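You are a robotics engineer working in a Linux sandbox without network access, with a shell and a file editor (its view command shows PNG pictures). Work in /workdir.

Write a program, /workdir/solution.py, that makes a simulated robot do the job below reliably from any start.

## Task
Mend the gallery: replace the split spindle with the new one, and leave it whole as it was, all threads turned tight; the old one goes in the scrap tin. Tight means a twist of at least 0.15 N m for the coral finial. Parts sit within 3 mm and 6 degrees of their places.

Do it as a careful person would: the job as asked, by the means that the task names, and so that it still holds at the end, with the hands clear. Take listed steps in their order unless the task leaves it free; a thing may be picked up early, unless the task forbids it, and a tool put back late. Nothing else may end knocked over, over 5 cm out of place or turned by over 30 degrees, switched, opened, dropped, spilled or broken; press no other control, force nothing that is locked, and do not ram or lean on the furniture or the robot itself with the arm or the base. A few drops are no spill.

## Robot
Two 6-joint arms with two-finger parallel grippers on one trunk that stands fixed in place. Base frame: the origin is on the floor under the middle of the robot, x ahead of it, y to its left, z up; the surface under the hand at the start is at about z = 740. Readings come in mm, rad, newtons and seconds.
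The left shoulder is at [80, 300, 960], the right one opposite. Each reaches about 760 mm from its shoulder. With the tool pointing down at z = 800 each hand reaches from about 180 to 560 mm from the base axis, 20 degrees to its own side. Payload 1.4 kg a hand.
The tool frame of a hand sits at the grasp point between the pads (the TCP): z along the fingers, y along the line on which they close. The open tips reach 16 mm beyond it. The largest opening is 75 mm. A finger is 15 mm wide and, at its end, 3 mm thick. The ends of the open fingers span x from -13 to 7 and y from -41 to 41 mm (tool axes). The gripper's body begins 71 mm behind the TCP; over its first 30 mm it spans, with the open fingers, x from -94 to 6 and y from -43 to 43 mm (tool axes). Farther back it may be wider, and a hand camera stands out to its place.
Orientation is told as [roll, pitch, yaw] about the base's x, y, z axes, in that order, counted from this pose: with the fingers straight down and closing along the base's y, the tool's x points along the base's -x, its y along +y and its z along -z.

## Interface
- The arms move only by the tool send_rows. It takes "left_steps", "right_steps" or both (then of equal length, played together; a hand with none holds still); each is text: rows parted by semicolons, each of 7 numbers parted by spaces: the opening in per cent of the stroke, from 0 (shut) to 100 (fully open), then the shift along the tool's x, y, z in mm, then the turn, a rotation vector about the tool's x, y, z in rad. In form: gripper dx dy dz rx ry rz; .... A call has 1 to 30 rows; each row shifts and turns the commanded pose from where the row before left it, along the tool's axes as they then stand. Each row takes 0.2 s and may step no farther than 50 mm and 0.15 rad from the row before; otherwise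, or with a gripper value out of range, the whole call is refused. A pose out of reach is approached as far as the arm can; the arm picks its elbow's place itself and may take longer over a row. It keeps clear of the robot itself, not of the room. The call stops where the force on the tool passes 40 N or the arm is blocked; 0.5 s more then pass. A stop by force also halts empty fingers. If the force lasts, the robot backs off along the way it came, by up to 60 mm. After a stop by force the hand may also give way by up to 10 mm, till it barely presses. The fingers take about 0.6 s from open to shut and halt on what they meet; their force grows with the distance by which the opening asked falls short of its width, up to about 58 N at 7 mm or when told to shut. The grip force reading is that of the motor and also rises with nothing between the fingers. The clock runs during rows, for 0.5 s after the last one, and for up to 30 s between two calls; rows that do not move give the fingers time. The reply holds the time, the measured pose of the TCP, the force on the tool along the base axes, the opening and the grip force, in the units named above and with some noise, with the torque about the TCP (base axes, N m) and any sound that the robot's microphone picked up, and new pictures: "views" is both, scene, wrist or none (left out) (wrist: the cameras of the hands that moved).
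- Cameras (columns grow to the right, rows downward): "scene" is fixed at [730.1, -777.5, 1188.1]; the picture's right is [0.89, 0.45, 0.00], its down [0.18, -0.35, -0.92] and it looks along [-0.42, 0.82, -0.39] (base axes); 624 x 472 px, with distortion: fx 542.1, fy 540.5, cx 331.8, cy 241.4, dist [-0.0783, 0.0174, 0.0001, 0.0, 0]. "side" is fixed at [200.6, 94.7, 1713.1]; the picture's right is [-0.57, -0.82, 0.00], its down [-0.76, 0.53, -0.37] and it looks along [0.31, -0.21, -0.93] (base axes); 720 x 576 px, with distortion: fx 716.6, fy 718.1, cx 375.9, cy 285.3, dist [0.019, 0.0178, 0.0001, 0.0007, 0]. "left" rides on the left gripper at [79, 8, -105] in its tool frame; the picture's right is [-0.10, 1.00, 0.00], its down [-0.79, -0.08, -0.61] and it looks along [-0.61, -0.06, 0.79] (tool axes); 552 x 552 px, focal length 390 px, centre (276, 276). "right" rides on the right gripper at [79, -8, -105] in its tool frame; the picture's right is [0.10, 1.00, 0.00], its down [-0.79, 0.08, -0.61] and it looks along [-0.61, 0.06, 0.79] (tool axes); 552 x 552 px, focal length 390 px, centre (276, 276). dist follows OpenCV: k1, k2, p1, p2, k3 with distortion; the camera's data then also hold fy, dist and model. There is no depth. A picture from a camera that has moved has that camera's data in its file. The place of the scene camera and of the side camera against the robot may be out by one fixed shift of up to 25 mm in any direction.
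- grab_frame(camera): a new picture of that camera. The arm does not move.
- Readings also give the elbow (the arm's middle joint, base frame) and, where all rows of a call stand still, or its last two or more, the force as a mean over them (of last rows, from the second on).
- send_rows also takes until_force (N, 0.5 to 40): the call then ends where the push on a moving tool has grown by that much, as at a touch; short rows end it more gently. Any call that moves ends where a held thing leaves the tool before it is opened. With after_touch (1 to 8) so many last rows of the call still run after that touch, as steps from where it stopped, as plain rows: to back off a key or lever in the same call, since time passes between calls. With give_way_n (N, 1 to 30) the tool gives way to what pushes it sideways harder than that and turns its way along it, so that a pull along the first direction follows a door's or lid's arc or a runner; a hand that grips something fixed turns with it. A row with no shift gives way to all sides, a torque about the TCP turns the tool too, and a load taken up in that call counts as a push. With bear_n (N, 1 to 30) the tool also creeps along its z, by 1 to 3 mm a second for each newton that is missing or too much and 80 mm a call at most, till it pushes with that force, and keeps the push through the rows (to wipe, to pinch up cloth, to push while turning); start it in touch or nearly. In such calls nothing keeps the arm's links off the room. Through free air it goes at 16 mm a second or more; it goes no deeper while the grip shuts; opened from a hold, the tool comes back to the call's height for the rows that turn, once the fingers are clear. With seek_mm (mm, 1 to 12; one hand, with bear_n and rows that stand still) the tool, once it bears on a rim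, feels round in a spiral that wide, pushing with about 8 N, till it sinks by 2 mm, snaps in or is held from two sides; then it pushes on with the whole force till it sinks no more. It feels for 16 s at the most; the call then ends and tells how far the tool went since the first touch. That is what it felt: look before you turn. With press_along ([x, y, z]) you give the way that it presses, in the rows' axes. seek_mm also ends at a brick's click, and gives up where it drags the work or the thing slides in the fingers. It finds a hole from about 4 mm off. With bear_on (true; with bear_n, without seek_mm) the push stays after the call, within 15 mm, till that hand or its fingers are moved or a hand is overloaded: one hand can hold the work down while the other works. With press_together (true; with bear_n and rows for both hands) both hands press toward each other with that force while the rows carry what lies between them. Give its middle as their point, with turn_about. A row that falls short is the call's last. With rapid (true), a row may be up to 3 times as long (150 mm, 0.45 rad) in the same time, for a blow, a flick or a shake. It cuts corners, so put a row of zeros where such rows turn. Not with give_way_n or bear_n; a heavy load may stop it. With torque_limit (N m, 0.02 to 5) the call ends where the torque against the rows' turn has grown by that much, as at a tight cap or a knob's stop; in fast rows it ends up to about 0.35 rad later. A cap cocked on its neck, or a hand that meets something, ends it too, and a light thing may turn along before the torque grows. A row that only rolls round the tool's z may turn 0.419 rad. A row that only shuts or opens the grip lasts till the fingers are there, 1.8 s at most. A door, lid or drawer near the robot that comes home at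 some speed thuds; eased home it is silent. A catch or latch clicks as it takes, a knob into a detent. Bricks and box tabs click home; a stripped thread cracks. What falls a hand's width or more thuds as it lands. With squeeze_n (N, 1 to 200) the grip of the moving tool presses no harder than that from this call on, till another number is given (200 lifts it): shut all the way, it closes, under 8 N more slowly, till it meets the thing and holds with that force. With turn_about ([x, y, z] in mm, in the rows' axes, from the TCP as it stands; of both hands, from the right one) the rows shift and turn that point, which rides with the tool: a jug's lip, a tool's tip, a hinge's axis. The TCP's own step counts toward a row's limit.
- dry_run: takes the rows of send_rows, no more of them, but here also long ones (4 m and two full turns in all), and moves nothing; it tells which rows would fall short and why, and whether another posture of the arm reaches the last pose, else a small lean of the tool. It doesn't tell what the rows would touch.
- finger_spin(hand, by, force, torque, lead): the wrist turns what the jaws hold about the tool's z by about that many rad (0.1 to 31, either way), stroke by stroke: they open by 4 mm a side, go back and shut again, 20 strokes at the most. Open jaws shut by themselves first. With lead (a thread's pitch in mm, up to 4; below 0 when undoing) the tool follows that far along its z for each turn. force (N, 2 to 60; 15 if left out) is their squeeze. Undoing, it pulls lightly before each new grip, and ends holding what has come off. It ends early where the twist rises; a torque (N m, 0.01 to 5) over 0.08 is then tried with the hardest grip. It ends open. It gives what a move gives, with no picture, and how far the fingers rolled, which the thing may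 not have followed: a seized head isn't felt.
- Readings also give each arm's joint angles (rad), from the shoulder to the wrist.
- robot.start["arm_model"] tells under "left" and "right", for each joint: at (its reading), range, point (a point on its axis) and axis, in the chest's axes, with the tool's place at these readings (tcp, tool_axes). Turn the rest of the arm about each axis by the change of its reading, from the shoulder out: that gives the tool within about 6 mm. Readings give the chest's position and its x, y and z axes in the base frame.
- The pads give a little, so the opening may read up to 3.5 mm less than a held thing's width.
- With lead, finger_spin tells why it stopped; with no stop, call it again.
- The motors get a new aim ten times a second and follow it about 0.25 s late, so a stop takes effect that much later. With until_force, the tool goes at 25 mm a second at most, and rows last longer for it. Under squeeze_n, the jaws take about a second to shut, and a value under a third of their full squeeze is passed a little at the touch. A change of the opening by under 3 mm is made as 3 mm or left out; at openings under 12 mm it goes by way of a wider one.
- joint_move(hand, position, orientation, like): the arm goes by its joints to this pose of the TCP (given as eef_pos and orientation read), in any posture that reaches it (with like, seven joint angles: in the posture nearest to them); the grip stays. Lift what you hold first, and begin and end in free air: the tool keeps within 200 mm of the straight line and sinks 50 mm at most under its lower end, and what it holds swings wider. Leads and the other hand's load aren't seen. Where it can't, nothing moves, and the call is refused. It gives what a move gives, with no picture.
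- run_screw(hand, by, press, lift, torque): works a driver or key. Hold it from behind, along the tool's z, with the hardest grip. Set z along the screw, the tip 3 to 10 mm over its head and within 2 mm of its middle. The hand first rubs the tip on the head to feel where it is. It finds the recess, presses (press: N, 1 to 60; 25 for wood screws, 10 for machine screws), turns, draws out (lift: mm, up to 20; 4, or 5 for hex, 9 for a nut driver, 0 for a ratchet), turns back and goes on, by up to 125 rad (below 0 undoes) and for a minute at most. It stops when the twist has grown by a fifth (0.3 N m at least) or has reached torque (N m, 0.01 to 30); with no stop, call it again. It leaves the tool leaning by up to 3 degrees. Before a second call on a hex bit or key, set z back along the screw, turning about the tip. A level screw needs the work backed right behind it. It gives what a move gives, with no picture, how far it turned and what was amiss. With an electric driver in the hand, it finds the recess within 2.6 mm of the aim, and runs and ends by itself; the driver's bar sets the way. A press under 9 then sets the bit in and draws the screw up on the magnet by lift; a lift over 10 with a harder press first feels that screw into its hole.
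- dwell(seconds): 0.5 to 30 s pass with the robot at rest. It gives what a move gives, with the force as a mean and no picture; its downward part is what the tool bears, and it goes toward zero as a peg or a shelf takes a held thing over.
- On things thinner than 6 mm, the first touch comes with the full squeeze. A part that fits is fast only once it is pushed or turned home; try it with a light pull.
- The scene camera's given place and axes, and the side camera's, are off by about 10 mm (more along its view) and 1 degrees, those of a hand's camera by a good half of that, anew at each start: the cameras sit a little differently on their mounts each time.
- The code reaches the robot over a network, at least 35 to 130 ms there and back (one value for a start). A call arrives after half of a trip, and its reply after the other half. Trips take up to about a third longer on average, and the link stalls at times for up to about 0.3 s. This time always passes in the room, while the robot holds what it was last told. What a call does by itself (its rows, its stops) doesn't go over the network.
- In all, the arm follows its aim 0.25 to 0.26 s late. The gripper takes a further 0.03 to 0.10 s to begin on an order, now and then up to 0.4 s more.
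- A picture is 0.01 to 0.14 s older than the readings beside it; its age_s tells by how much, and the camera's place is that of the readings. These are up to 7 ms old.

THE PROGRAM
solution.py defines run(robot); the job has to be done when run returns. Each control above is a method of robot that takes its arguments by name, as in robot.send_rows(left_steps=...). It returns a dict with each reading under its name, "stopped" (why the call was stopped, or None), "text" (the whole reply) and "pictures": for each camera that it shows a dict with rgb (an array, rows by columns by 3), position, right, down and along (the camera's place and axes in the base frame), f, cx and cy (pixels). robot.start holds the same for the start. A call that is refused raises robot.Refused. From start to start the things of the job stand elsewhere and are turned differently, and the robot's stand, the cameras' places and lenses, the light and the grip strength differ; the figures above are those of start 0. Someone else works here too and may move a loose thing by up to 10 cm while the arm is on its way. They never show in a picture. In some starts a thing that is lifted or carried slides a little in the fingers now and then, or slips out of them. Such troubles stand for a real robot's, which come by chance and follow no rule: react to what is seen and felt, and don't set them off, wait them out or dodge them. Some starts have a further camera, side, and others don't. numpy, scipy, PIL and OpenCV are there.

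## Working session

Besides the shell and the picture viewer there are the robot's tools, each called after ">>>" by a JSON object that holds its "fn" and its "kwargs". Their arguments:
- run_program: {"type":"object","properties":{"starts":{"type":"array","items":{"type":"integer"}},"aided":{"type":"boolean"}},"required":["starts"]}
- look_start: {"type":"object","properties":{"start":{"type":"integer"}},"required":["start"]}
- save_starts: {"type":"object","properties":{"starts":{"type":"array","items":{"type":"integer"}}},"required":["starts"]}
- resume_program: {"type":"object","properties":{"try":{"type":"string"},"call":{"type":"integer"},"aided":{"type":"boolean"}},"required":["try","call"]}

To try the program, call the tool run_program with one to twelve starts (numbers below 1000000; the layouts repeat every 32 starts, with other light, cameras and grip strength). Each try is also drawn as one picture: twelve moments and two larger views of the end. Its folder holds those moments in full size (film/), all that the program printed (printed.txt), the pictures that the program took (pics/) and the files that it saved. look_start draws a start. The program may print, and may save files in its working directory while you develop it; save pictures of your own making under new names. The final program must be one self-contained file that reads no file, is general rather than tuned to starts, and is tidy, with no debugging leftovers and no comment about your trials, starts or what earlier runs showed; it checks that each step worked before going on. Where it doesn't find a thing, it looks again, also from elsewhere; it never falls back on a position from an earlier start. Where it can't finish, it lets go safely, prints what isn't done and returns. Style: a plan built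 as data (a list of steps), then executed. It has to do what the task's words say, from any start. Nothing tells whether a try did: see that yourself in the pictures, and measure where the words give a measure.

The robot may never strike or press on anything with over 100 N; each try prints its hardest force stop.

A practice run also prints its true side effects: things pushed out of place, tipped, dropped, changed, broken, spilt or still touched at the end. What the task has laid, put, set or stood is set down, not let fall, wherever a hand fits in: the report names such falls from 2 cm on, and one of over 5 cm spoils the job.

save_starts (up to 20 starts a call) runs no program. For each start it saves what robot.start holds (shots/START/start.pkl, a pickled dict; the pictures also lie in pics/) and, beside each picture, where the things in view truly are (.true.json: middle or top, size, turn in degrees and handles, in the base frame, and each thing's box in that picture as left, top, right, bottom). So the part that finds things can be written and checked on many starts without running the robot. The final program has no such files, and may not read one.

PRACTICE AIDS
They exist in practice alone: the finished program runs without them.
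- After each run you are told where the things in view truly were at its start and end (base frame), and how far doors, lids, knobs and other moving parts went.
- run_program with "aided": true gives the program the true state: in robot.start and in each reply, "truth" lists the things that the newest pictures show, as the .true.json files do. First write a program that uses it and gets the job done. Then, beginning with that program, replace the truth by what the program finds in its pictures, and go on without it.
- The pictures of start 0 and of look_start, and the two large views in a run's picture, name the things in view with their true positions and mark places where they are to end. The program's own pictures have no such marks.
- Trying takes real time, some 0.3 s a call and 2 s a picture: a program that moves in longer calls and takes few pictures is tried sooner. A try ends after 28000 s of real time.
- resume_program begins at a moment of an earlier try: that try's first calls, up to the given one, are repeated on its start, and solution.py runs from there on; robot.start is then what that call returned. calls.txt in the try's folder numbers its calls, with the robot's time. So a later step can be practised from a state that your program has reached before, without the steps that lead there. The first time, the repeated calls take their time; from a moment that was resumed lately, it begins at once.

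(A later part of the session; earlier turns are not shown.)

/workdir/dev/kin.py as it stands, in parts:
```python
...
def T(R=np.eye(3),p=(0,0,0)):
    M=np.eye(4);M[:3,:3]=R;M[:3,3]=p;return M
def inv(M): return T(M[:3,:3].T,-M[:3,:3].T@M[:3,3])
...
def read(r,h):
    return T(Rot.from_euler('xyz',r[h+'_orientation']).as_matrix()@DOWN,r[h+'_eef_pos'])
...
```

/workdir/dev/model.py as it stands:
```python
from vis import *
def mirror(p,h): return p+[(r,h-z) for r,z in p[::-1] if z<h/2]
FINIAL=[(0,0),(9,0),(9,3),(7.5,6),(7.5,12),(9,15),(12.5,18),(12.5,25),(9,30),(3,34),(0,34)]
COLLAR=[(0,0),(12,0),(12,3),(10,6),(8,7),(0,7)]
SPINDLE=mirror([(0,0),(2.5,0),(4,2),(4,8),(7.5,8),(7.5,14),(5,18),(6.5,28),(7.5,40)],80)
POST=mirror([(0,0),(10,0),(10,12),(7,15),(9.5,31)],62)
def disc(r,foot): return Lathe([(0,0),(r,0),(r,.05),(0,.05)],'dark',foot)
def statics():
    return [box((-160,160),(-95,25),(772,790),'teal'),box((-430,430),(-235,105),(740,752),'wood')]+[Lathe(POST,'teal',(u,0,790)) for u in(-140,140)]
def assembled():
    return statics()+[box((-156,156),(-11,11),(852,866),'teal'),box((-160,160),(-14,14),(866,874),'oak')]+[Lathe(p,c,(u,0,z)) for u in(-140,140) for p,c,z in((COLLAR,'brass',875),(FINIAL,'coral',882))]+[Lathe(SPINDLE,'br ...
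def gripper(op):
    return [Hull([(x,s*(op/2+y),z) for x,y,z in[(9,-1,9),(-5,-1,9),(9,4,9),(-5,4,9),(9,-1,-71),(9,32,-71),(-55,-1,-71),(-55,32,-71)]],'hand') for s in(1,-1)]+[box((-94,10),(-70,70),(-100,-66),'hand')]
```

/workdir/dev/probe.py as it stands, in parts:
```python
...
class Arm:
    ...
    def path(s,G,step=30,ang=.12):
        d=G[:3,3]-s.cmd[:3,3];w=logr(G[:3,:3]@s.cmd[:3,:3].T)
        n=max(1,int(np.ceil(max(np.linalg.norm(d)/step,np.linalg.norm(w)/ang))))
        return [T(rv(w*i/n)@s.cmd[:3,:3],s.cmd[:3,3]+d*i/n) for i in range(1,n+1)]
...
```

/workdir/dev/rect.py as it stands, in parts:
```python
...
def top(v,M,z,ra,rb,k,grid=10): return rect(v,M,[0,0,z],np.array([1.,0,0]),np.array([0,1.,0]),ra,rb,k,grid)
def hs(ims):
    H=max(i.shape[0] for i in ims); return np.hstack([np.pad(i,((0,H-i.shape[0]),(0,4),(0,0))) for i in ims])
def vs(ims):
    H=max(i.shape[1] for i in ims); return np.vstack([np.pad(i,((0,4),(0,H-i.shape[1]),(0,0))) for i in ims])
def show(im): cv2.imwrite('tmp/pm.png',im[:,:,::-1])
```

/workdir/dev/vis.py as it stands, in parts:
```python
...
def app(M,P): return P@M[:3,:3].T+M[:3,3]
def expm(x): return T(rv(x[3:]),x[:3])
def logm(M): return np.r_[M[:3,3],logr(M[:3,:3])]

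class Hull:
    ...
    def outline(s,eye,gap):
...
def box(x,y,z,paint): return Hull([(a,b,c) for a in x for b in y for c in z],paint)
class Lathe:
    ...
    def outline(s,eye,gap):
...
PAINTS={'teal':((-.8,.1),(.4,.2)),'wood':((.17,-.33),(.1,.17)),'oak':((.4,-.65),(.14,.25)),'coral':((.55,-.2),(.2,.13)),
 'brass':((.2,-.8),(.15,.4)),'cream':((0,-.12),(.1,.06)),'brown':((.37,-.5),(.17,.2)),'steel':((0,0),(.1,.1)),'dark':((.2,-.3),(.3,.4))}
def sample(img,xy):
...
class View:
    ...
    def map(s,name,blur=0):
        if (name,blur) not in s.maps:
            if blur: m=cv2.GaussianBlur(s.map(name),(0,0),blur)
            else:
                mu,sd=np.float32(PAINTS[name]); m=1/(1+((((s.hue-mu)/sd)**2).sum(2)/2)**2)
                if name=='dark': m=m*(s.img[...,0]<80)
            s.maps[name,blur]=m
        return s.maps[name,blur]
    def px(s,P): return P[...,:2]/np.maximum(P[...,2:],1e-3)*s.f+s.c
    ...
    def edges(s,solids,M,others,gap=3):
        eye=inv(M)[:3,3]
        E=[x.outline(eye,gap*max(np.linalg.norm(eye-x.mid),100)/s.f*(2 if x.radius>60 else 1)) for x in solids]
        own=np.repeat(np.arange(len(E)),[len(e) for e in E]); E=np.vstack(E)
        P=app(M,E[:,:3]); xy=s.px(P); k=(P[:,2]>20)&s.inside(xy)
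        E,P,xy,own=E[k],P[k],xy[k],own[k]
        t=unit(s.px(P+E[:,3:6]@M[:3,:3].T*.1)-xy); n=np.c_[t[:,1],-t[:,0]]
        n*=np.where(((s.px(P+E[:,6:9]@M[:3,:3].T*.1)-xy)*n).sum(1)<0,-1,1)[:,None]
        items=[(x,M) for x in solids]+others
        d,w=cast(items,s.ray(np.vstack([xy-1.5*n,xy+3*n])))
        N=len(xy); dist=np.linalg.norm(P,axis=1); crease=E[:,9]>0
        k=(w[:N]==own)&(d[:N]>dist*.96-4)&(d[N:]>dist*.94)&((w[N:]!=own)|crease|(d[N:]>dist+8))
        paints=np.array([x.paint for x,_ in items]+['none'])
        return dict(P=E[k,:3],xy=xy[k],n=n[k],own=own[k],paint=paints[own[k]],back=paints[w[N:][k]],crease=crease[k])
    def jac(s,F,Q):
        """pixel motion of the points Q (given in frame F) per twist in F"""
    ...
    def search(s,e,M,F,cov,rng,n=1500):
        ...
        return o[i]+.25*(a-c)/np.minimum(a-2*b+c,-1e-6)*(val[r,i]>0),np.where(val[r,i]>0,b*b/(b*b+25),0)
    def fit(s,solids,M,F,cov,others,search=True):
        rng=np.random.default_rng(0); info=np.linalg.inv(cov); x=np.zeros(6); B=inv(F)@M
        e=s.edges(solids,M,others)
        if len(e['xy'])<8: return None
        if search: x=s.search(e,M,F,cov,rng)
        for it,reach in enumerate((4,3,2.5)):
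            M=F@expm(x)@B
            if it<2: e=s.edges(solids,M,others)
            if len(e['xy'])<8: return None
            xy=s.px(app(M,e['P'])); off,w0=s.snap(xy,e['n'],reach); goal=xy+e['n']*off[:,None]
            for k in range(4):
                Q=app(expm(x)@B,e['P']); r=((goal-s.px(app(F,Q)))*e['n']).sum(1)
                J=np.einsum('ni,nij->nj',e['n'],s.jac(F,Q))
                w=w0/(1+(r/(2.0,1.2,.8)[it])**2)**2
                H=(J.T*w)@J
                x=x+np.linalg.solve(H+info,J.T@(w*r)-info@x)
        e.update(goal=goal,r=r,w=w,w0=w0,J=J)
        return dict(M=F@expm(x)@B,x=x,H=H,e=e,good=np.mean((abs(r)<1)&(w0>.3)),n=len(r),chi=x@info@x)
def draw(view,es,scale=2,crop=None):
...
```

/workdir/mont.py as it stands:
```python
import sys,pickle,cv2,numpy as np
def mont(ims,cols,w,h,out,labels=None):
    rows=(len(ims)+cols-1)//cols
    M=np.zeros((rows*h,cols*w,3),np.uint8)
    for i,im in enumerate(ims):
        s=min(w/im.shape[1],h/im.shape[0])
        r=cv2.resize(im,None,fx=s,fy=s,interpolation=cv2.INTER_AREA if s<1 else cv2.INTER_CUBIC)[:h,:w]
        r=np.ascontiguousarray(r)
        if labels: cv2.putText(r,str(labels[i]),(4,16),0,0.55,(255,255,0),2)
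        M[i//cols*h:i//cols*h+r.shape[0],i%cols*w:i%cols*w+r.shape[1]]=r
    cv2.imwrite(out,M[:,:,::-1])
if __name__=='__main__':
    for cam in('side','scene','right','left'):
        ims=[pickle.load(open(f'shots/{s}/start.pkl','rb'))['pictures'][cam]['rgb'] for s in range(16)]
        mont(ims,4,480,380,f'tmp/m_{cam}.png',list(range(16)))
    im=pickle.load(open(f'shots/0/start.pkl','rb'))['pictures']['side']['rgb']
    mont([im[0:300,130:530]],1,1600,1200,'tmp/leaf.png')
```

View /workdir/tmp/pm.png

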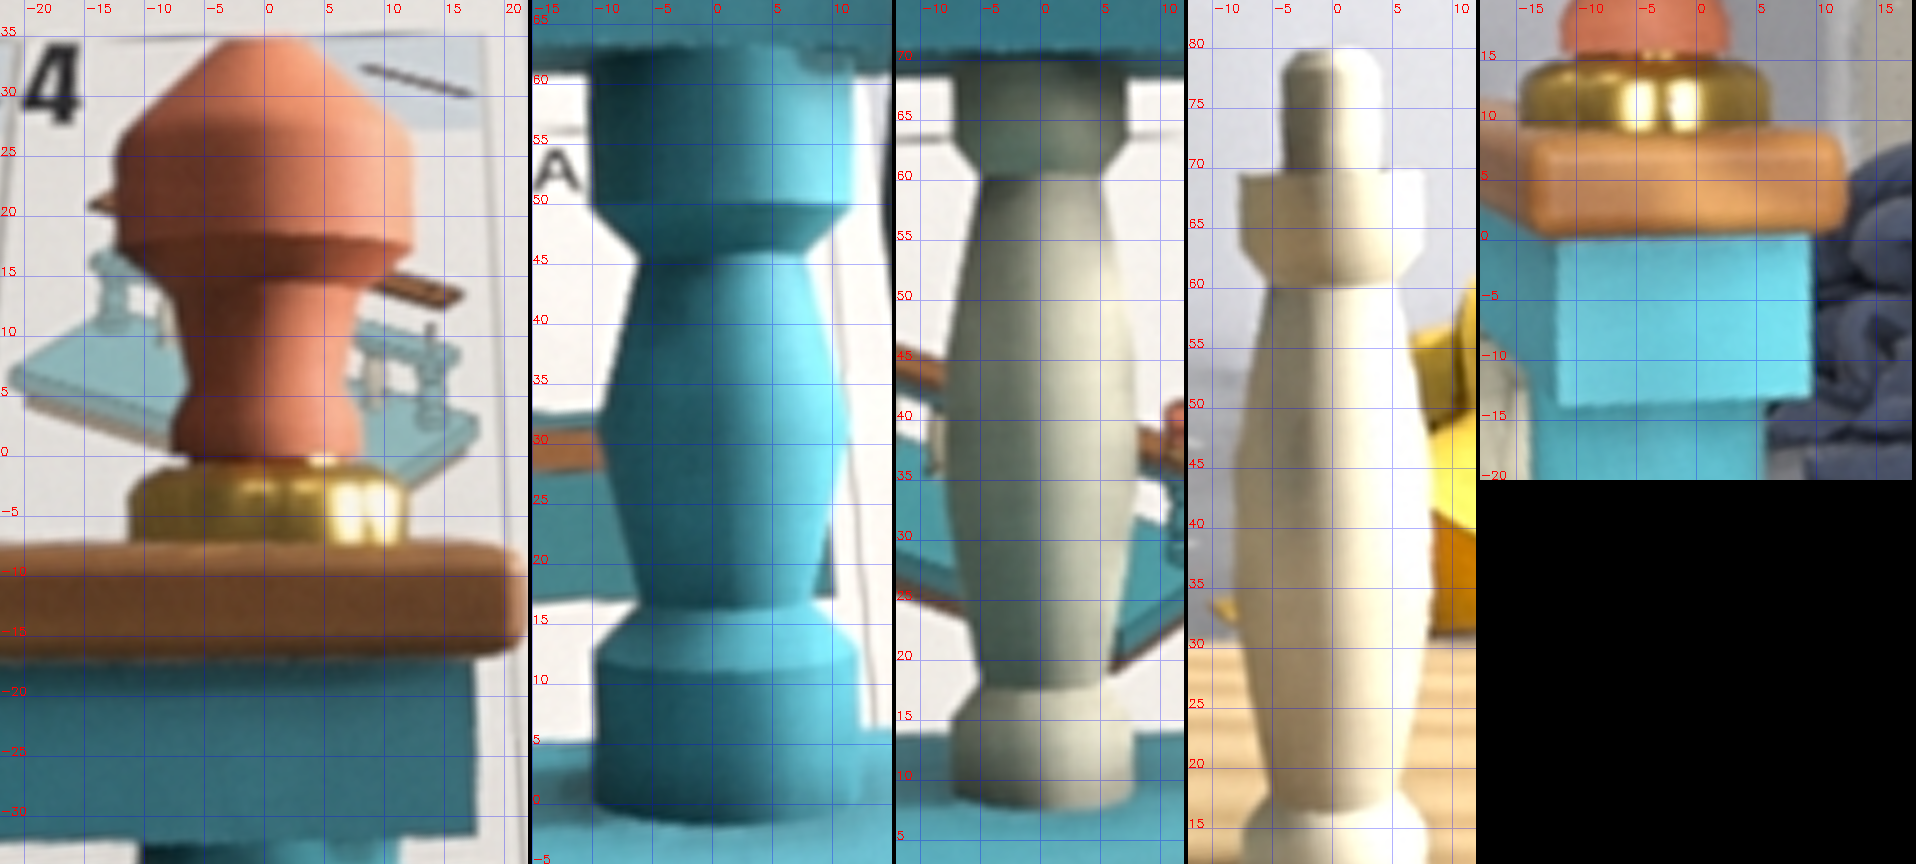

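```bash
cd /workdir; cat > dev/geo.py <<'E'
from vis import *
from scipy.spatial import cKDTree
def refine(build,p,shots,iters=4,free=None,sd=2.,lens=False):
    """shots: dicts with v, M, F, oth, cov"""
    names=free or list(p)
    for it in range(iters):
        S=build(p); Sd=[build({**p,k:p[k]+.1}) for k in names]
        n=len(names)+4; H=np.eye(n)/sd**2; g=np.zeros(n); good=[]
        H[-4:,-4:]=np.eye(4)*(1e-4 if lens else 1e12)
        for d in shots:
            v=d['v']; f=v.fit(S,d['M'],d['F'],d['cov'],d['oth'],search=False)
            if not f: continue
            d['M']=M=f['M']; e=f['e']; eye=inv(M)[:3,3]; good.append(f['good']); d['f']=f
            Jp=np.zeros((len(e['r']),n)); xy=v.px(app(M,e['P']))
            cache={}
            def off(s,k):
                E=s.outline(eye,.4 if s.radius<60 else 1.5); q=v.px(app(M,E[:,:3]))
                if not len(q): return 0
                j=cKDTree(E[:,:3]).query(e['P'][k])[1]
                return ((q[j]-xy[k])*e['n'][k]).sum(1)
            for a,S2 in enumerate(Sd):
                for o,(s,s2) in enumerate(zip(S,S2)):
                    k=e['own']==o
                    same=(np.array_equal(s.prof,s2.prof) and np.array_equal(s.foot,s2.foot)) if isinstance(s,Lathe) else (s.planes.shape==s2.planes.shape and np.array_equal(s.planes,s2.planes))
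                    if same or not k.any(): continue
                    if o not in cache: cache[o]=off(s,k)
                    Jp[k,a]=np.clip((off(s2,k)-cache[o])/.1,-6,6)
            c=(xy-v.c)/v.f
            Jp[:,-4]=(c*e['n']).sum(1); Jp[:,-3:-1]=e['n']; Jp[:,-1]=Jp[:,-4]*(c**2).sum(1)*v.f/100
            w=e['w0']/(1+(e['r']/1.5)**2)**2; J=e['J']
            A=np.linalg.inv((J.T*w)@J+np.linalg.inv(d['cov'])); B=(Jp.T*w)@J
            H+=(Jp.T*w)@Jp-B@A@B.T; g+=Jp.T@(w*e['r'])-B@A@(J.T@(w*e['r']))
        x=np.linalg.solve(H,g)
        for k,dx in zip(names,x): p[k]+=dx
        print(it,'good',np.mean(good).round(3),'lens f cx cy k1%',x[-4:].round(2))
    print({k:round(float(p[k]),2) for k in names})
E
cat > dev/t5.py <<'E'
import sys,pickle
sys.path[:0]=['dev','.']
from rect import *
from geo import *
from model import gripper,mirror
D=pickle.load(open('tmp/poses.pkl','rb'))
p=dict(bu=160,bv0=-95,bv1=25,bz0=772,bz1=791,wz=752,pr=11,pz=12,pr2=7,pz2=16,pr3=10.5,cz=875,cc=1.,cc0=1.,
 fr0=8,fz1=3,fr2=6.5,fz2=6,fr3=7.5,fz3=13,fr4=12.5,fz4=17,fz5=26,fr6=8,fr7=2.5,fz7=34,kr=11.75,kz=4,kr2=9,
 sr=7.5,sz0=10,sz1=16,sr2=5,sz2=19.5,sr3=7.7,sz3=35,sz4=45,sz5=60.5,sz6=64,sz7=70,tr=4.2,rv=11,ru=156,cv=14,cu=160)
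def build(p):
    globals().update(p)
    FIN=[(0,0),(fr0,0),(fr0,fz1),(fr2,fz2),(fr3,fz3),(fr4,fz4),(fr4,fz5),(fr6,30.5),(fr7,fz7),(0,fz7)]
    COL=[(0,0),(kr,0),(kr,kz),(kr2,7),(0,7)]
    SP=[(0,0),(3,0),(tr,1.5),(tr,sz0),(sr,sz0),(sr,sz1),(sr2,sz2),(sr3,sz3),(sr3,sz4),(sr2,sz5),(sr,sz6),(sr,sz7),(tr,sz7),(tr,78.5),(3,80),(0,80)]
    h=852-bz1
    POST=mirror([(0,0),(pr,0),(pr,pz),(pr2,pz2),(pr3,h/2)],h)
    cap=Hull([(a*(cu-d),b*(cv-d),z) for a in(1,-1) for b in(1,-1) for d,z in((cc0,866),(0,866+cc0),(0,cz-cc),(cc,cz))],'oak')
    return [box((-bu,bu),(bv0,bv1),(bz0,bz1),'teal'),box((-430,430),(-235,105),(740,wz),'wood')]+[Lathe(POST,'teal',(u,0,bz1)) for u in(-140,140)]+[box((-ru,ru),(-rv,rv),(852,866),'teal'),cap]+[Lathe(p,c,(u,0,z)) for u in(-140,140) for p,c,z in((COL,'brass',875),(FIN,'coral',882))]+[Lathe(SP,'brown' if u==-45 else 'cream',(u,0,782)) for u in range(-90,91,45)]+[Lathe(SP,'cream',(265,-20,756))]
shots=[]
for k,d in D.items():
    if d['n']>300:
        d.update(v=View(d['r']['pictures'][d['h']]),oth=[(s,d['F']) for s in gripper(d['r'][d['h']+'_opening'])],cov=np.diag([8,8,8,.04,.04,.04])**2);shots.append(d)
refine(build,p,shots,5)
for h in('left','right'):
  for run in('runs/004_start3','runs/004_start35'):
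    refine(build,dict(p),[d for k,d in D.items() if 'v' in d and d['h']==h and k[0]==run],1,free=['tr'],lens=True)
for d in shots: [d.pop(k) for k in('v','oth','f')]
pickle.dump(D,open('tmp/poses.pkl','wb'))
E
time python3 dev/t5.py
```

```text
0 good 0.79 lens f cx cy k1% [-0. -0.  0. -0.]
1 good 0.896 lens f cx cy k1% [-0. -0.  0. -0.]
2 good 0.898 lens f cx cy k1% [-0. -0.  0. -0.]
3 good 0.898 lens f cx cy k1% [-0. -0.  0. -0.]
4 good 0.897 lens f cx cy k1% [-0. -0.  0. -0.]
{'bu': 160.02, 'bv0': -95.02, 'bv1': 25.05, 'bz0': 771.92, 'bz1': 791.95, 'wz': 751.07, 'pr': 10.89, 'pz': 11.91, 'pr2': 6.97, 'pz2': 16.1, 'pr3': 10.39, 'cz': 874.65, 'cc': 1.05, 'cc0': 2.03, 'fr0': 8.02, 'fz1': 2.42, 'fr2': 6.48, 'fz2': 6.18, 'fr3': 7.9, 'fz3': 13.4, 'fr4': 12.4, 'fz4': 17.06, 'fz5': 25.82, 'fr6': 7.61, 'fr7': 4.01, 'fz7': 33.9, 'kr': 11.65, 'kz': 4.15, 'kr2': 7.79, 'sr': 7.42, 'sz0': 10.03, 'sz1': 16.0, 'sr2': 5.22, 'sz2': 19.06, 'sr3': 7.99, 'sz3': 33.81, 'sz4': 45.89, 'sz5': 60.65, 'sz6': 63.81, 'sz7': 70.37, 'tr': 4.04, 'rv': 11.04, 'ru': 155.99, 'cv': 13.84, 'cu': 159.67}
0 good 0.881 lens f cx cy k1% [-0.43 -0.66  0.69 -0.07]
{'tr': 4.1}
0 good 0.887 lens f cx cy k1% [-0.35 -0.33  0.49 -0.1 ]
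{'tr': 4.0}
0 good 0.902 lens f cx cy k1% [0.12 0.25 0.64 0.02]
{'tr': 4.06}
0 good 0.909 lens f cx cy k1% [ 0.07  0.07  0.13 -0.05]
{'tr': 4.01}
real	1m46.718s
user	1m58.420s
sys	0m0.696s
```

```bash
cd /workdir; cat > dev/model.py <<'E'
from vis import *
FINIAL=[(0,0),(8,0),(8,2.5),(6.5,6),(7.9,13.4),(12.4,17),(12.4,26),(4,34),(0,34)]
COLLAR=[(0,0),(11.7,0),(11.7,4.1),(7.8,7),(0,7)]
SPINDLE=[(0,0),(3,0),(4,1.5),(4,10),(7.5,10),(7.5,16),(5.2,19),(8,34),(8,46),(5.2,60.7),(7.5,63.8),(7.5,70),(4,70),(4,78.5),(3,80),(0,80)]
POST=[(0,0),(11,0),(11,12),(7,16),(10.4,30),(7,44),(11,48),(11,60),(0,60)]
def disc(r,foot): return Lathe([(0,0),(r,0),(r,.05),(0,.05)],'dark',foot)
def statics():
    return [box((-160,160),(-95,25),(772,792),'teal'),box((-430,430),(-235,105),(740,751.5),'wood')]+[Lathe(POST,'teal',(u,0,792)) for u in(-140,140)]
def assembled():
    cap=Hull([(a*(159.8-d),b*(13.9-d),z) for a in(1,-1) for b in(1,-1) for d,z in((1.5,866),(0,867.5),(0,873.5),(1.3,874.8))],'oak')
    return statics()+[box((-156,156),(-11,11),(852,866),'teal'),cap]+[Lathe(p,c,(u,0,z)) for u in(-140,140) for p,c,z in((COLLAR,'brass',875),(FINIAL,'coral',882))]+[Lathe(SPINDLE,'brown' if u==-45 else 'cream',(u,0,782)) for u in range(-90,91,45)]+[Lathe(SPINDLE,'cream',(265,-20,756))]
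def gripper(op):
    return [Hull([(x,s*(op/2+y),z) for x,y,z in[(9,-1,9),(-5,-1,9),(9,4,9),(-5,4,9),(9,-1,-71),(9,32,-71),(-55,-1,-71),(-55,32,-71)]],'hand') for s in(1,-1)]+[box((-94,10),(-70,70),(-100,-66),'hand')]
E
cat > dev/t4.py <<'E'
import sys,pickle
sys.path[:0]=['dev','.']
from rect import *
D=pickle.load(open('tmp/poses.pkl','rb'))
def g(i,run='runs/004_start3'):
    d=D[run,i];return View(d['r']['pictures'][d['h']]),d['M']
show(vs([hs([top(*g(26),766,(170,380),(-60,80),4),top(*g(26),752,(200,330),(-200,-60),4)]),hs([top(*g(21),760,(70,130),(-230,-100),4),top(*g(23),760,(-130,-70),(-230,-100),4),cv2.resize(g(21)[0].rgb[::-1,::-1],(520,520)),cv2.resize(g(20)[0].rgb[::-1,::-1],(520,520))])]))
E
python3 dev/t4.py
```

```text
(no output)
```

View /workdir/tmp/pm.png

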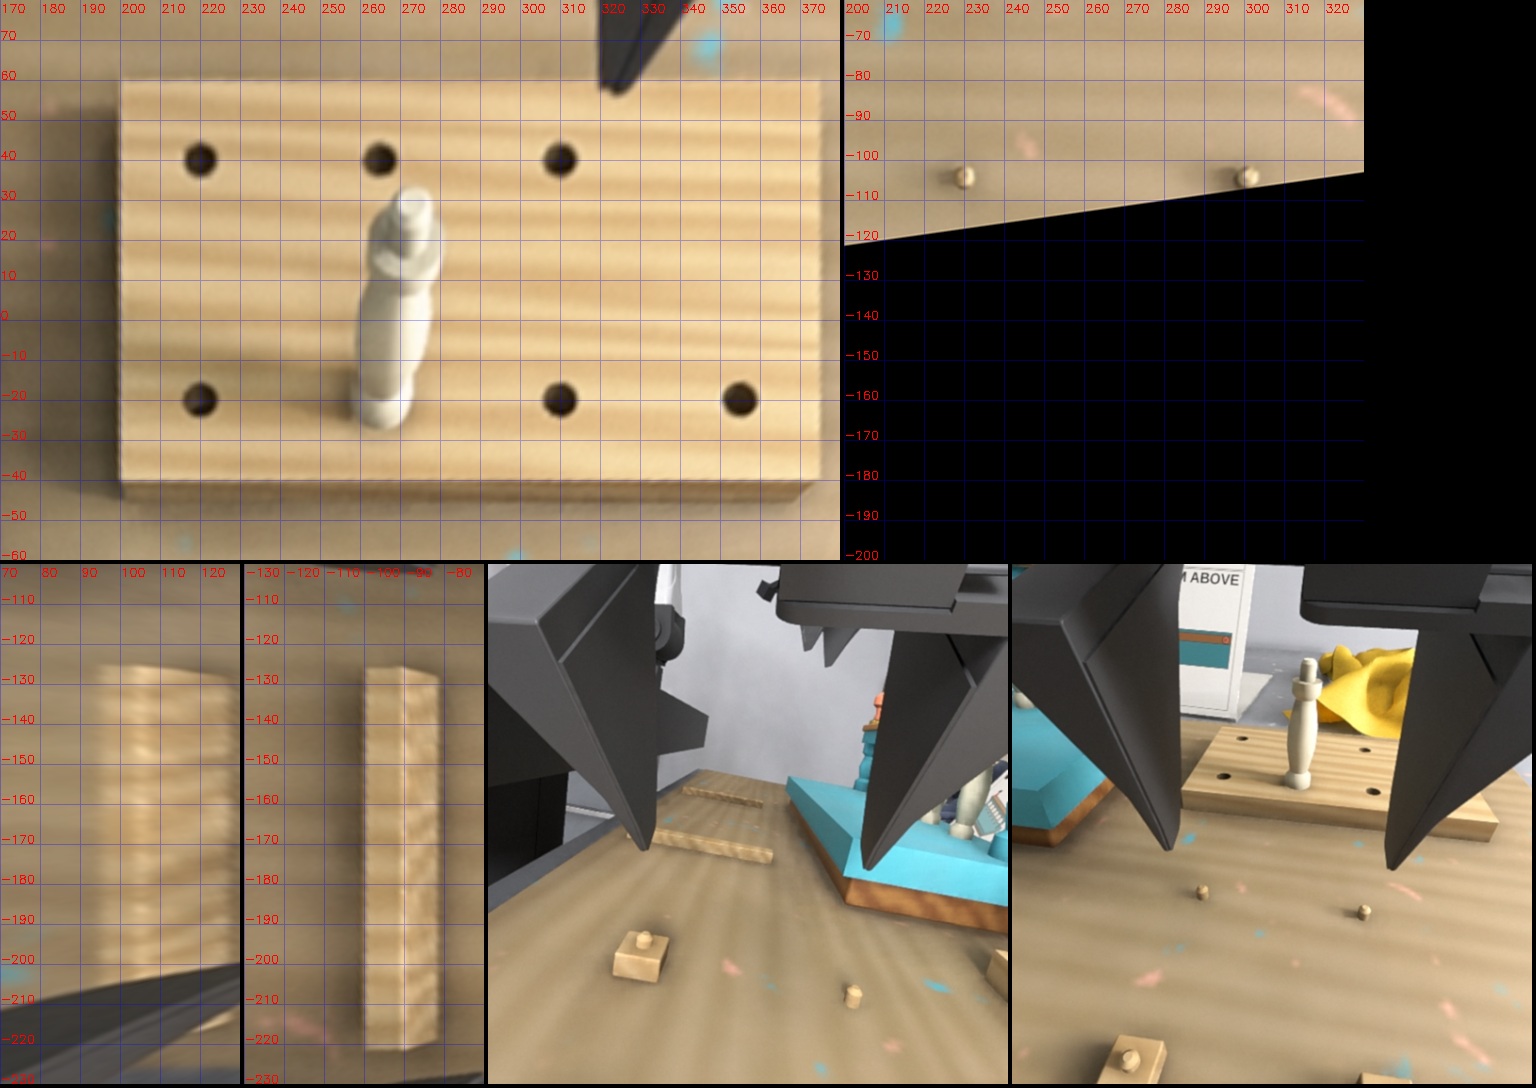

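```bash
cd /workdir; cat > dev/t6.py <<'E'
import sys,pickle
sys.path[:0]=['dev','.']
from rect import *
from geo import *
from mont import mont
np.set_printoptions(precision=2,suppress=True,linewidth=200)
PAINTS['hand']=((0,0),(.3,.3))
om=View.map
def mp(s,name,blur=0):
    if name=='hand' and ('hand',0) not in s.maps: s.maps['hand',0]=om(s,name)*np.clip((130-s.img[...,0])/50,0,1)
    return om(s,name,blur)
View.map=mp
p=dict(x0=6,x1=6,zt=8,xt=-4,tt=2.5,zm=-12,tm=8,xm=-15,zb=-58,tb=25,xb=-50,g0=0,g1=0,g2=.5)
def build(p,op=75):
    globals().update(p)
    lv=[(zt,x0,xt,g0,tt),(zm,x0+(x1-x0)*.3,xm,g1,tm),(zb,x1,xb,g2,tb)]
    return [Hull([(x,s*(op/2+y),z) for z,a,b,c,d in lv[i:i+2] for x,y in((a,c),(a,d),(b,c),(b,c+2))],'hand') for s in(1,-1) for i in(0,1)]
shots=[];cov=np.diag([6,6,6,.012,.012,.012])**2
for s in list(range(34)):
    st=pickle.load(open(f'shots/{s}/start.pkl','rb'))
    for h in('left','right'):
        v=View(st['pictures'][h]);F=inv(v.given)@read(st,h)
        f=v.fit(build(p),F,np.eye(4),cov,[])
        f=v.fit(build(p),f['M'],np.eye(4),cov/9,[])
        shots.append(dict(v=v,M=f['M'],F0=F,F=np.eye(4),cov=cov,oth=[],s=s,h=h))
for k in range(3):
    for d in shots: d['oth']=[(box((-94,10),(-70,70),(-100,p['zb']+4),'hand'),d['M'])]
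    refine(build,p,shots,2,free=[k for k in p if k not in('x0','zt','zb')],sd=1)
    X=np.array([logm(d['F0']@inv(d['M'])) for d in shots]);X[:,3:]*=57.3
    Y=np.array([logm(inv(d['F0'])@d['M']) for d in shots]);Y[:,3:]*=57.3
    print('cam err mean',X.mean(0),'sd',X.std(0),'tool',Y.mean(0),np.median(Y,0))
print(np.c_[X,[d['f']['good'] for d in shots]][[0,1,2,3,4,5,6,7,64,65,66,67]])
print([inv(d['F0'])[:3,3].round() for d in shots[:12]])
print(sorted(round(d['f']['good'],2) for d in shots)[:10])
mont([draw(d['v'],[d['f']['e']]) for d in [shots[6],shots[7],min(shots,key=lambda d:d['f']['good'])]],3,640,640,'tmp/pm.png')
E
time python3 dev/t6.py
```

```text
0 good 0.337 lens f cx cy k1% [-0.  0. -0.  0.]
1 good 0.365 lens f cx cy k1% [ 0.  0. -0.  0.]
{'x1': 5.34, 'xt': -2.15, 'tt': 3.1, 'zm': -11.25, 'tm': 7.9, 'xm': -13.93, 'tb': 26.39, 'xb': -52.59, 'g0': 0.31, 'g1': -0.27, 'g2': 1.46}
cam err mean [ -0.71   6.08 -10.94   0.62   0.06   0.04] sd [3.96 3.59 7.03 1.04 0.77 0.64] tool [-3.17  0.59 11.51  0.06 -0.66  0.  ] [-3.57  0.95 11.6   0.08 -1.08  0.03]
0 good 0.391 lens f cx cy k1% [ 0. -0. -0.  0.]
1 good 0.412 lens f cx cy k1% [ 0. -0. -0.  0.]
{'x1': 3.68, 'xt': -0.69, 'tt': 3.41, 'zm': -9.34, 'tm': 7.71, 'xm': -13.84, 'tb': 28.77, 'xb': -57.39, 'g0': 0.2, 'g1': -0.31, 'g2': 2.71}
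cam err mean [ -0.78   4.89 -10.21   0.23   0.06   0.01] sd [4.8  3.96 7.04 1.25 1.03 0.62] tool [-2.89  0.64 10.78  0.05 -0.26  0.03] [-3.27  1.02 11.24 -0.04 -0.84  0.21]
0 good 0.424 lens f cx cy k1% [ 0. -0. -0.  0.]
1 good 0.432 lens f cx cy k1% [ 0. -0. -0.  0.]
{'x1': 1.42, 'xt': -0.67, 'tt': 3.45, 'zm': -7.45, 'tm': 7.69, 'xm': -13.79, 'tb': 31.69, 'xb': -63.82, 'g0': 0.06, 'g1': -0.26, 'g2': 4.13}
cam err mean [-0.98  3.8  -9.02 -0.08  0.13 -0.01] sd [5.49 4.05 7.02 1.23 1.28 0.61] tool [-2.41  0.66  9.64  0.09  0.03  0.09] [-2.82  0.95 10.1  -0.04 -0.53  0.19]
[[ -0.78  -1.14  -5.45  -2.02  -1.07   0.22   0.42]
 [ -3.04   1.77 -19.61   0.71   1.04   0.15   0.48]
 [ -7.49   6.75 -20.67   1.28   0.63  -0.16   0.46]
 [ -1.2    5.89  -0.3    1.15  -0.87   0.96   0.39]
 [  3.36   5.69 -14.17   1.34  -0.01  -1.19   0.44]
 [ -2.23   5.19 -12.47   1.04   0.92   0.13   0.46]
 [ -2.55  11.69 -20.6    0.79   0.65  -1.12   0.47]
 [  4.13   1.39   2.75   0.61  -0.5    0.31   0.45]
 [  1.77   5.75 -10.79   0.47   0.04  -0.41   0.41]
 [ -5.     5.18  -4.71  -1.86   1.35   0.46   0.4 ]
 [  5.01  -3.65 -11.66  -2.27  -0.96  -0.27   0.4 ]
 [ -5.56   3.76   2.49  -0.06   0.02   0.17   0.39]]
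[array([  80.,    8., -105.]), array([  79.,   -8., -104.]), array([  79.,    8., -105.]), array([  79.,   -8., -104.]), array([  79.,    8., -105.]), array([  79.,   -8., -105.]), array([  79.,    8., -105.]), array([  79.,   -8., -104.]), array([  80.,    8., -105.]), array([  79.,   -8., -104.]), array([  79.,    7., -105.]), array([  79.,   -7., -104.])]
[np.float64(0.38), np.float64(0.38), np.float64(0.38), np.float64(0.38), np.float64(0.39), np.float64(0.39), np.float64(0.39), np.float64(0.4), np.float64(0.4), np.float64(0.4)]
real	0m53.275s
user	1m19.853s
sys	0m3.420s
```

View /workdir/tmp/pm.png

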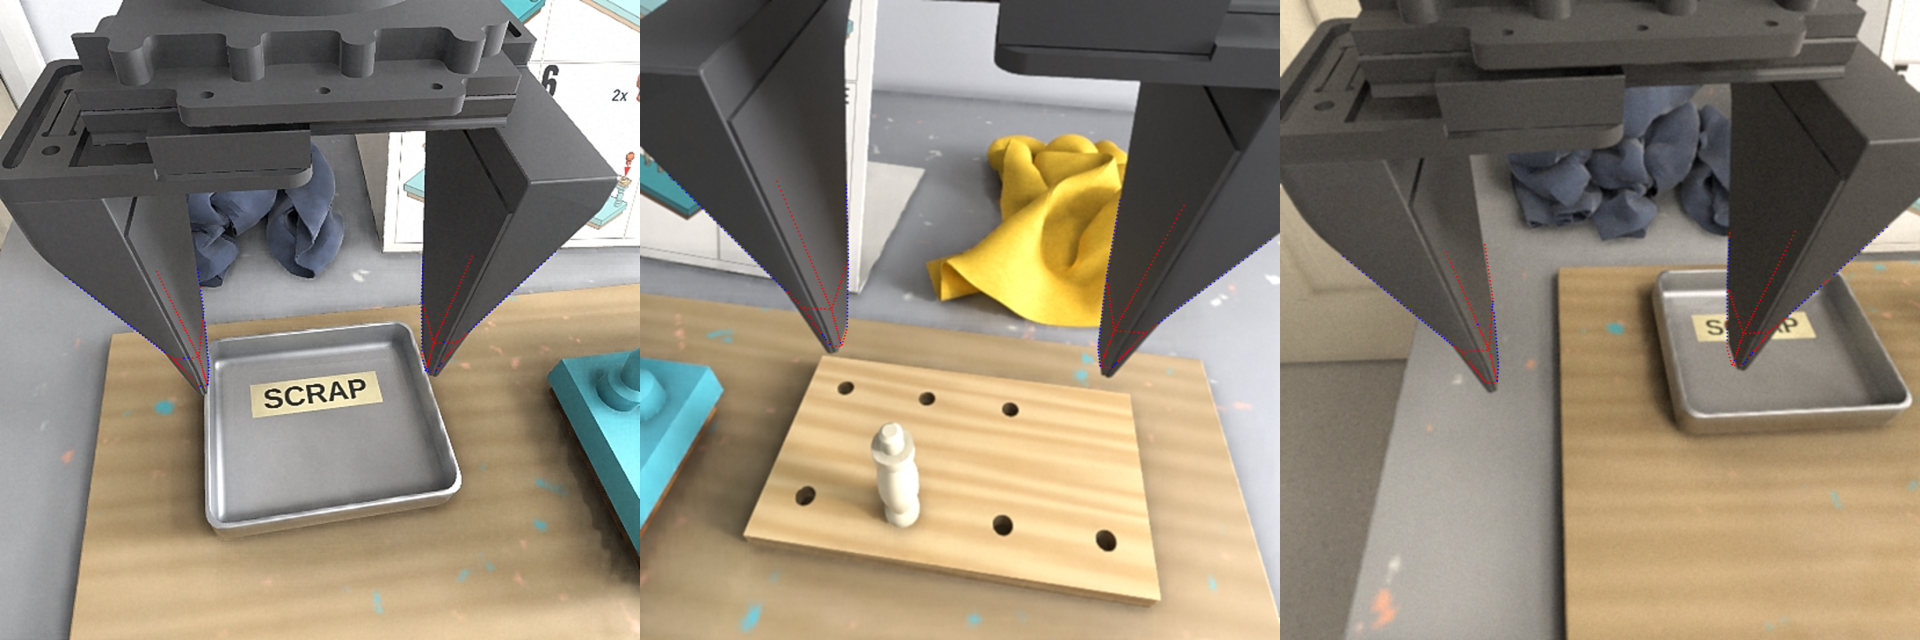

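```bash
cd /workdir; python3 - <<'E'
import re
s=open('dev/vis.py').read()
s=s.replace("def fit(s,solids,M,F,cov,others,search=True):","def fit(s,solids,M,F,cov,others,search=True,start=None):")
s=s.replace("""        e=s.edges(solids,M,others)
        if len(e['xy'])<8: return None
        if search: x=s.search(e,M,F,cov,rng)
""","""        if start is not None: M=start
        if search:
            e=s.edges(solids,M,others)
            if len(e['xy'])<8: return None
            x=s.search(e,M,F,cov*search,rng)
        x=logm(expm(x)@inv(F)@M@inv(B))
""")
s=s.replace("""        paints=np.array([x.paint for x,_ in items]+['none'])
""","""        paints=np.array([x.paint for x,_ in items]+['none'])
        k&=(paints[own]!='hand')|(paints[w[N:]]!='hand')
""")
s=s.replace("""                if name=='dark': m=m*(s.img[...,0]<80)
""","""                if name=='dark': m=m*(s.img[...,0]<80)
                if name=='hand': m=m*np.clip((130-s.img[...,0])/50,0,1)
""").replace("'dark':((.2,-.3),(.3,.4))}","'dark':((.2,-.3),(.3,.4)),'hand':((0,0),(.2,.2))}")
open('dev/vis.py','w').write(s)
s=open('dev/geo.py').read()
s=s.replace("v.fit(S,d['M'],d['F'],d['cov'],d['oth'],search=False)","v.fit(S,d.get('F0',d['M']),d['F'],d['cov'],d['oth'],search=False,start=d['M'])")
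s=s.replace("g+=Jp.T@(w*e['r'])-B@A@(J.T@(w*e['r']))","g+=Jp.T@(w*e['r'])-B@A@(J.T@(w*e['r'])-np.linalg.inv(d['cov'])@f['x'])")
open('dev/geo.py','w').write(s)
s=open('dev/t6.py').read()
s=s[:s.index("PAINTS['hand']")]+s[s.index("p=dict"):]
s=s.replace("p=dict(x0=6,x1=6,zt=8,xt=-4,tt=2.5,zm=-12,tm=8,xm=-15,zb=-58,tb=25,xb=-50,g0=0,g1=0,g2=.5)","p=dict(x0=5,x1=6,zt=16,xt=-4,tt=3,zm=-4,tm=8,xm=-17,zb=-50,tb=26,xb=-50,g0=0,g1=0,g2=.5)")
s=s.replace("cov=np.diag([6,6,6,.012,.012,.012])**2","cov=np.diag([4,4,10,.01,.01,.01])**2")
s=s.replace("v.fit(build(p),F,np.eye(4),cov,[])","v.fit(build(p),F,np.eye(4),cov,[(box((-94,10),(-70,70),(-100,-48),'hand'),F)])").replace("v.fit(build(p),f['M'],np.eye(4),cov/9,[])","v.fit(build(p),F,np.eye(4),cov,[(box((-94,10),(-70,70),(-100,-48),'hand'),f['M'])],.2,f['M'])")
s=s.replace("not in('x0','zt','zb')","not in('zb','zt','g0')").replace("p['zb']+4","-48")
open('dev/t6.py','w').write(s)
E
export OMP_NUM_THREADS=1; time python3 dev/t6.py | grep -v array
```

```text
0 good 0.658 lens f cx cy k1% [ 0. -0. -0.  0.]
1 good 0.729 lens f cx cy k1% [ 0. -0. -0.  0.]
{'x0': 4.89, 'x1': 6.57, 'xt': -2.65, 'tt': 3.01, 'zm': -0.52, 'tm': 6.65, 'xm': -18.33, 'tb': 25.76, 'xb': -60.91, 'g1': 0.32, 'g2': 3.36}
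cam err mean [-0.59 -1.11 -1.96  0.03 -0.01  0.03] sd [3.59 2.89 7.09 0.34 0.25 0.45] tool [-2.13  0.63  0.83  0.01 -0.05 -0.03] [-2.29  0.94  1.26  0.08 -0.12 -0.04]
0 good 0.763 lens f cx cy k1% [ 0.  0. -0.  0.]
1 good 0.767 lens f cx cy k1% [ 0.  0. -0.  0.]
{'x0': 3.94, 'x1': 6.58, 'xt': -3.19, 'tt': 3.17, 'zm': 2.2, 'tm': 5.75, 'xm': -18.96, 'tb': 25.31, 'xb': -66.04, 'g1': 0.75, 'g2': 4.1}
cam err mean [-0.52 -1.14 -1.26  0.09 -0.04  0.04] sd [3.61 2.84 7.23 0.29 0.26 0.41] tool [-1.84  0.62  0.16 -0.01 -0.1  -0.05] [-2.04  0.94  0.56 -0.01 -0.18 -0.1 ]
0 good 0.77 lens f cx cy k1% [ 0.  0. -0.  0.]
1 good 0.773 lens f cx cy k1% [ 0.  0. -0.  0.]
{'x0': 2.98, 'x1': 5.8, 'xt': -3.71, 'tt': 3.19, 'zm': 3.77, 'tm': 5.44, 'xm': -18.48, 'tb': 25.52, 'xb': -69.45, 'g1': 0.76, 'g2': 4.62}
cam err mean [-0.51 -0.65 -0.8   0.05 -0.04  0.04] sd [3.49 2.82 7.27 0.29 0.33 0.43] tool [-1.11  0.62  0.15 -0.01 -0.05 -0.06] [-1.3   0.9   0.55 -0.02 -0.15 -0.08]
[[ -2.34  -2.01   2.77   0.18  -0.43   0.1    0.76]
 [  0.33  -3.53 -11.66   0.21  -0.25   0.19   0.76]
 [ -5.67  -0.18 -12.59   0.14   0.1    0.16   0.79]
 [ -3.5   -0.74   8.94   0.2   -0.12   0.18   0.76]
 [  2.63  -0.65  -5.58   0.48   0.4   -0.75   0.78]
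 [  0.74  -0.99  -4.33   0.2   -0.3    0.05   0.79]
 [ -0.55   4.84 -12.22  -0.19   0.07  -0.56   0.79]
 [  3.59  -4.78  11.4   -0.25  -0.41   0.02   0.8 ]
 [  1.23  -0.44  -2.67  -0.38   0.39   0.01   0.75]
 [ -1.61   3.02   3.51  -0.31  -0.06   0.61   0.79]
 [  1.85  -3.18  -4.07   0.26   0.29  -0.36   0.73]
 [ -5.95  -0.    10.82  -0.21   0.03   0.77   0.77]]
[np.float64(0.66), np.float64(0.71), np.float64(0.73), np.float64(0.73), np.float64(0.73), np.float64(0.75), np.float64(0.75), np.float64(0.75), np.float64(0.75), np.float64(0.75)]
real	0m45.010s
user	0m41.883s
sys	0m2.755s
```

View /workdir/tmp/pm.png

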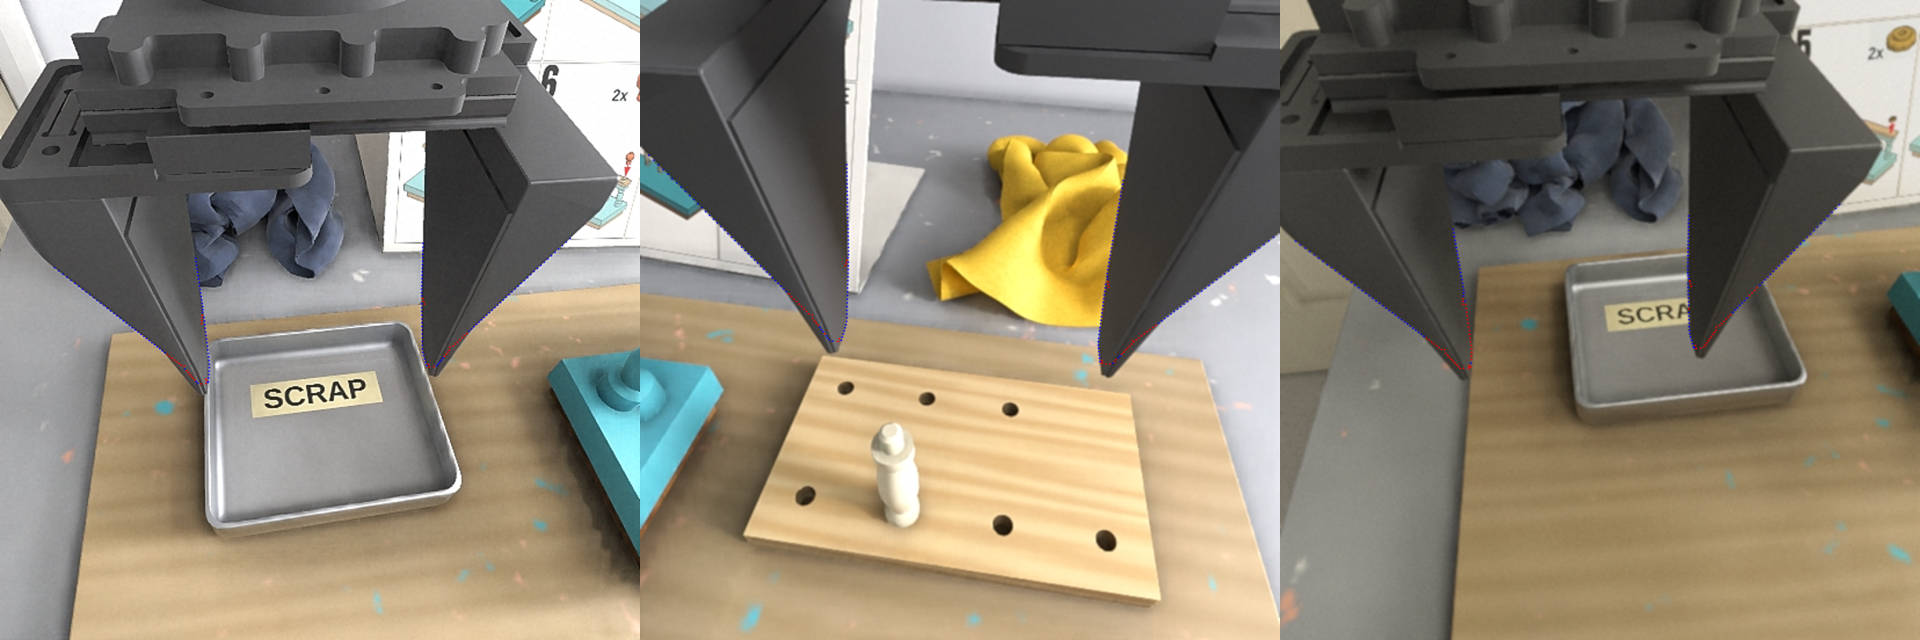

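```bash
cd /workdir; cat > dev/t7.py <<'E'
import sys,pickle
sys.path[:0]=['dev','.']
from rect import *
L=pickle.load(open('runs/003_start3/log.pkl','rb'))
L2=pickle.load(open('runs/004_start3/log.pkl','rb'))
def crop(r,x,y,h='right',k=8,w=22):
    im=r['pictures'][h]['rgb'][y-10:y+60,x-w:x+w]
    im=(255*(im/255)**.6).astype(np.uint8)
    im=cv2.resize(im,None,fx=k,fy=k,interpolation=cv2.INTER_CUBIC)
    for a in range((x-w)//10*10+10,x+w,10):
        for b in range((y-10)//10*10+10,y+60,10): cv2.circle(im,(int((a-x+w+.5)*k),int((b-y+10+.5)*k)),2,(255,0,0),-1)
        cv2.putText(im,str(a),(int((a-x+w)*k),12),0,.4,(255,0,0))
    for b in range((y-10)//10*10+10,y+60,10): cv2.putText(im,str(b),(0,int((b-y+11)*k)),0,.4,(255,0,0))
    cv2.putText(im,str(r[h+'_opening']),(40,550),0,.6,(255,255,0))
    return im
show(hs([crop(L2[26]['r'],146,228),crop(L2[20]['r'],388,248),crop(L[59]['r'],268,238,w=42),crop(L[60]['r'],270,238)]))
E
python3 dev/t7.py
```

```text
(no output)
```

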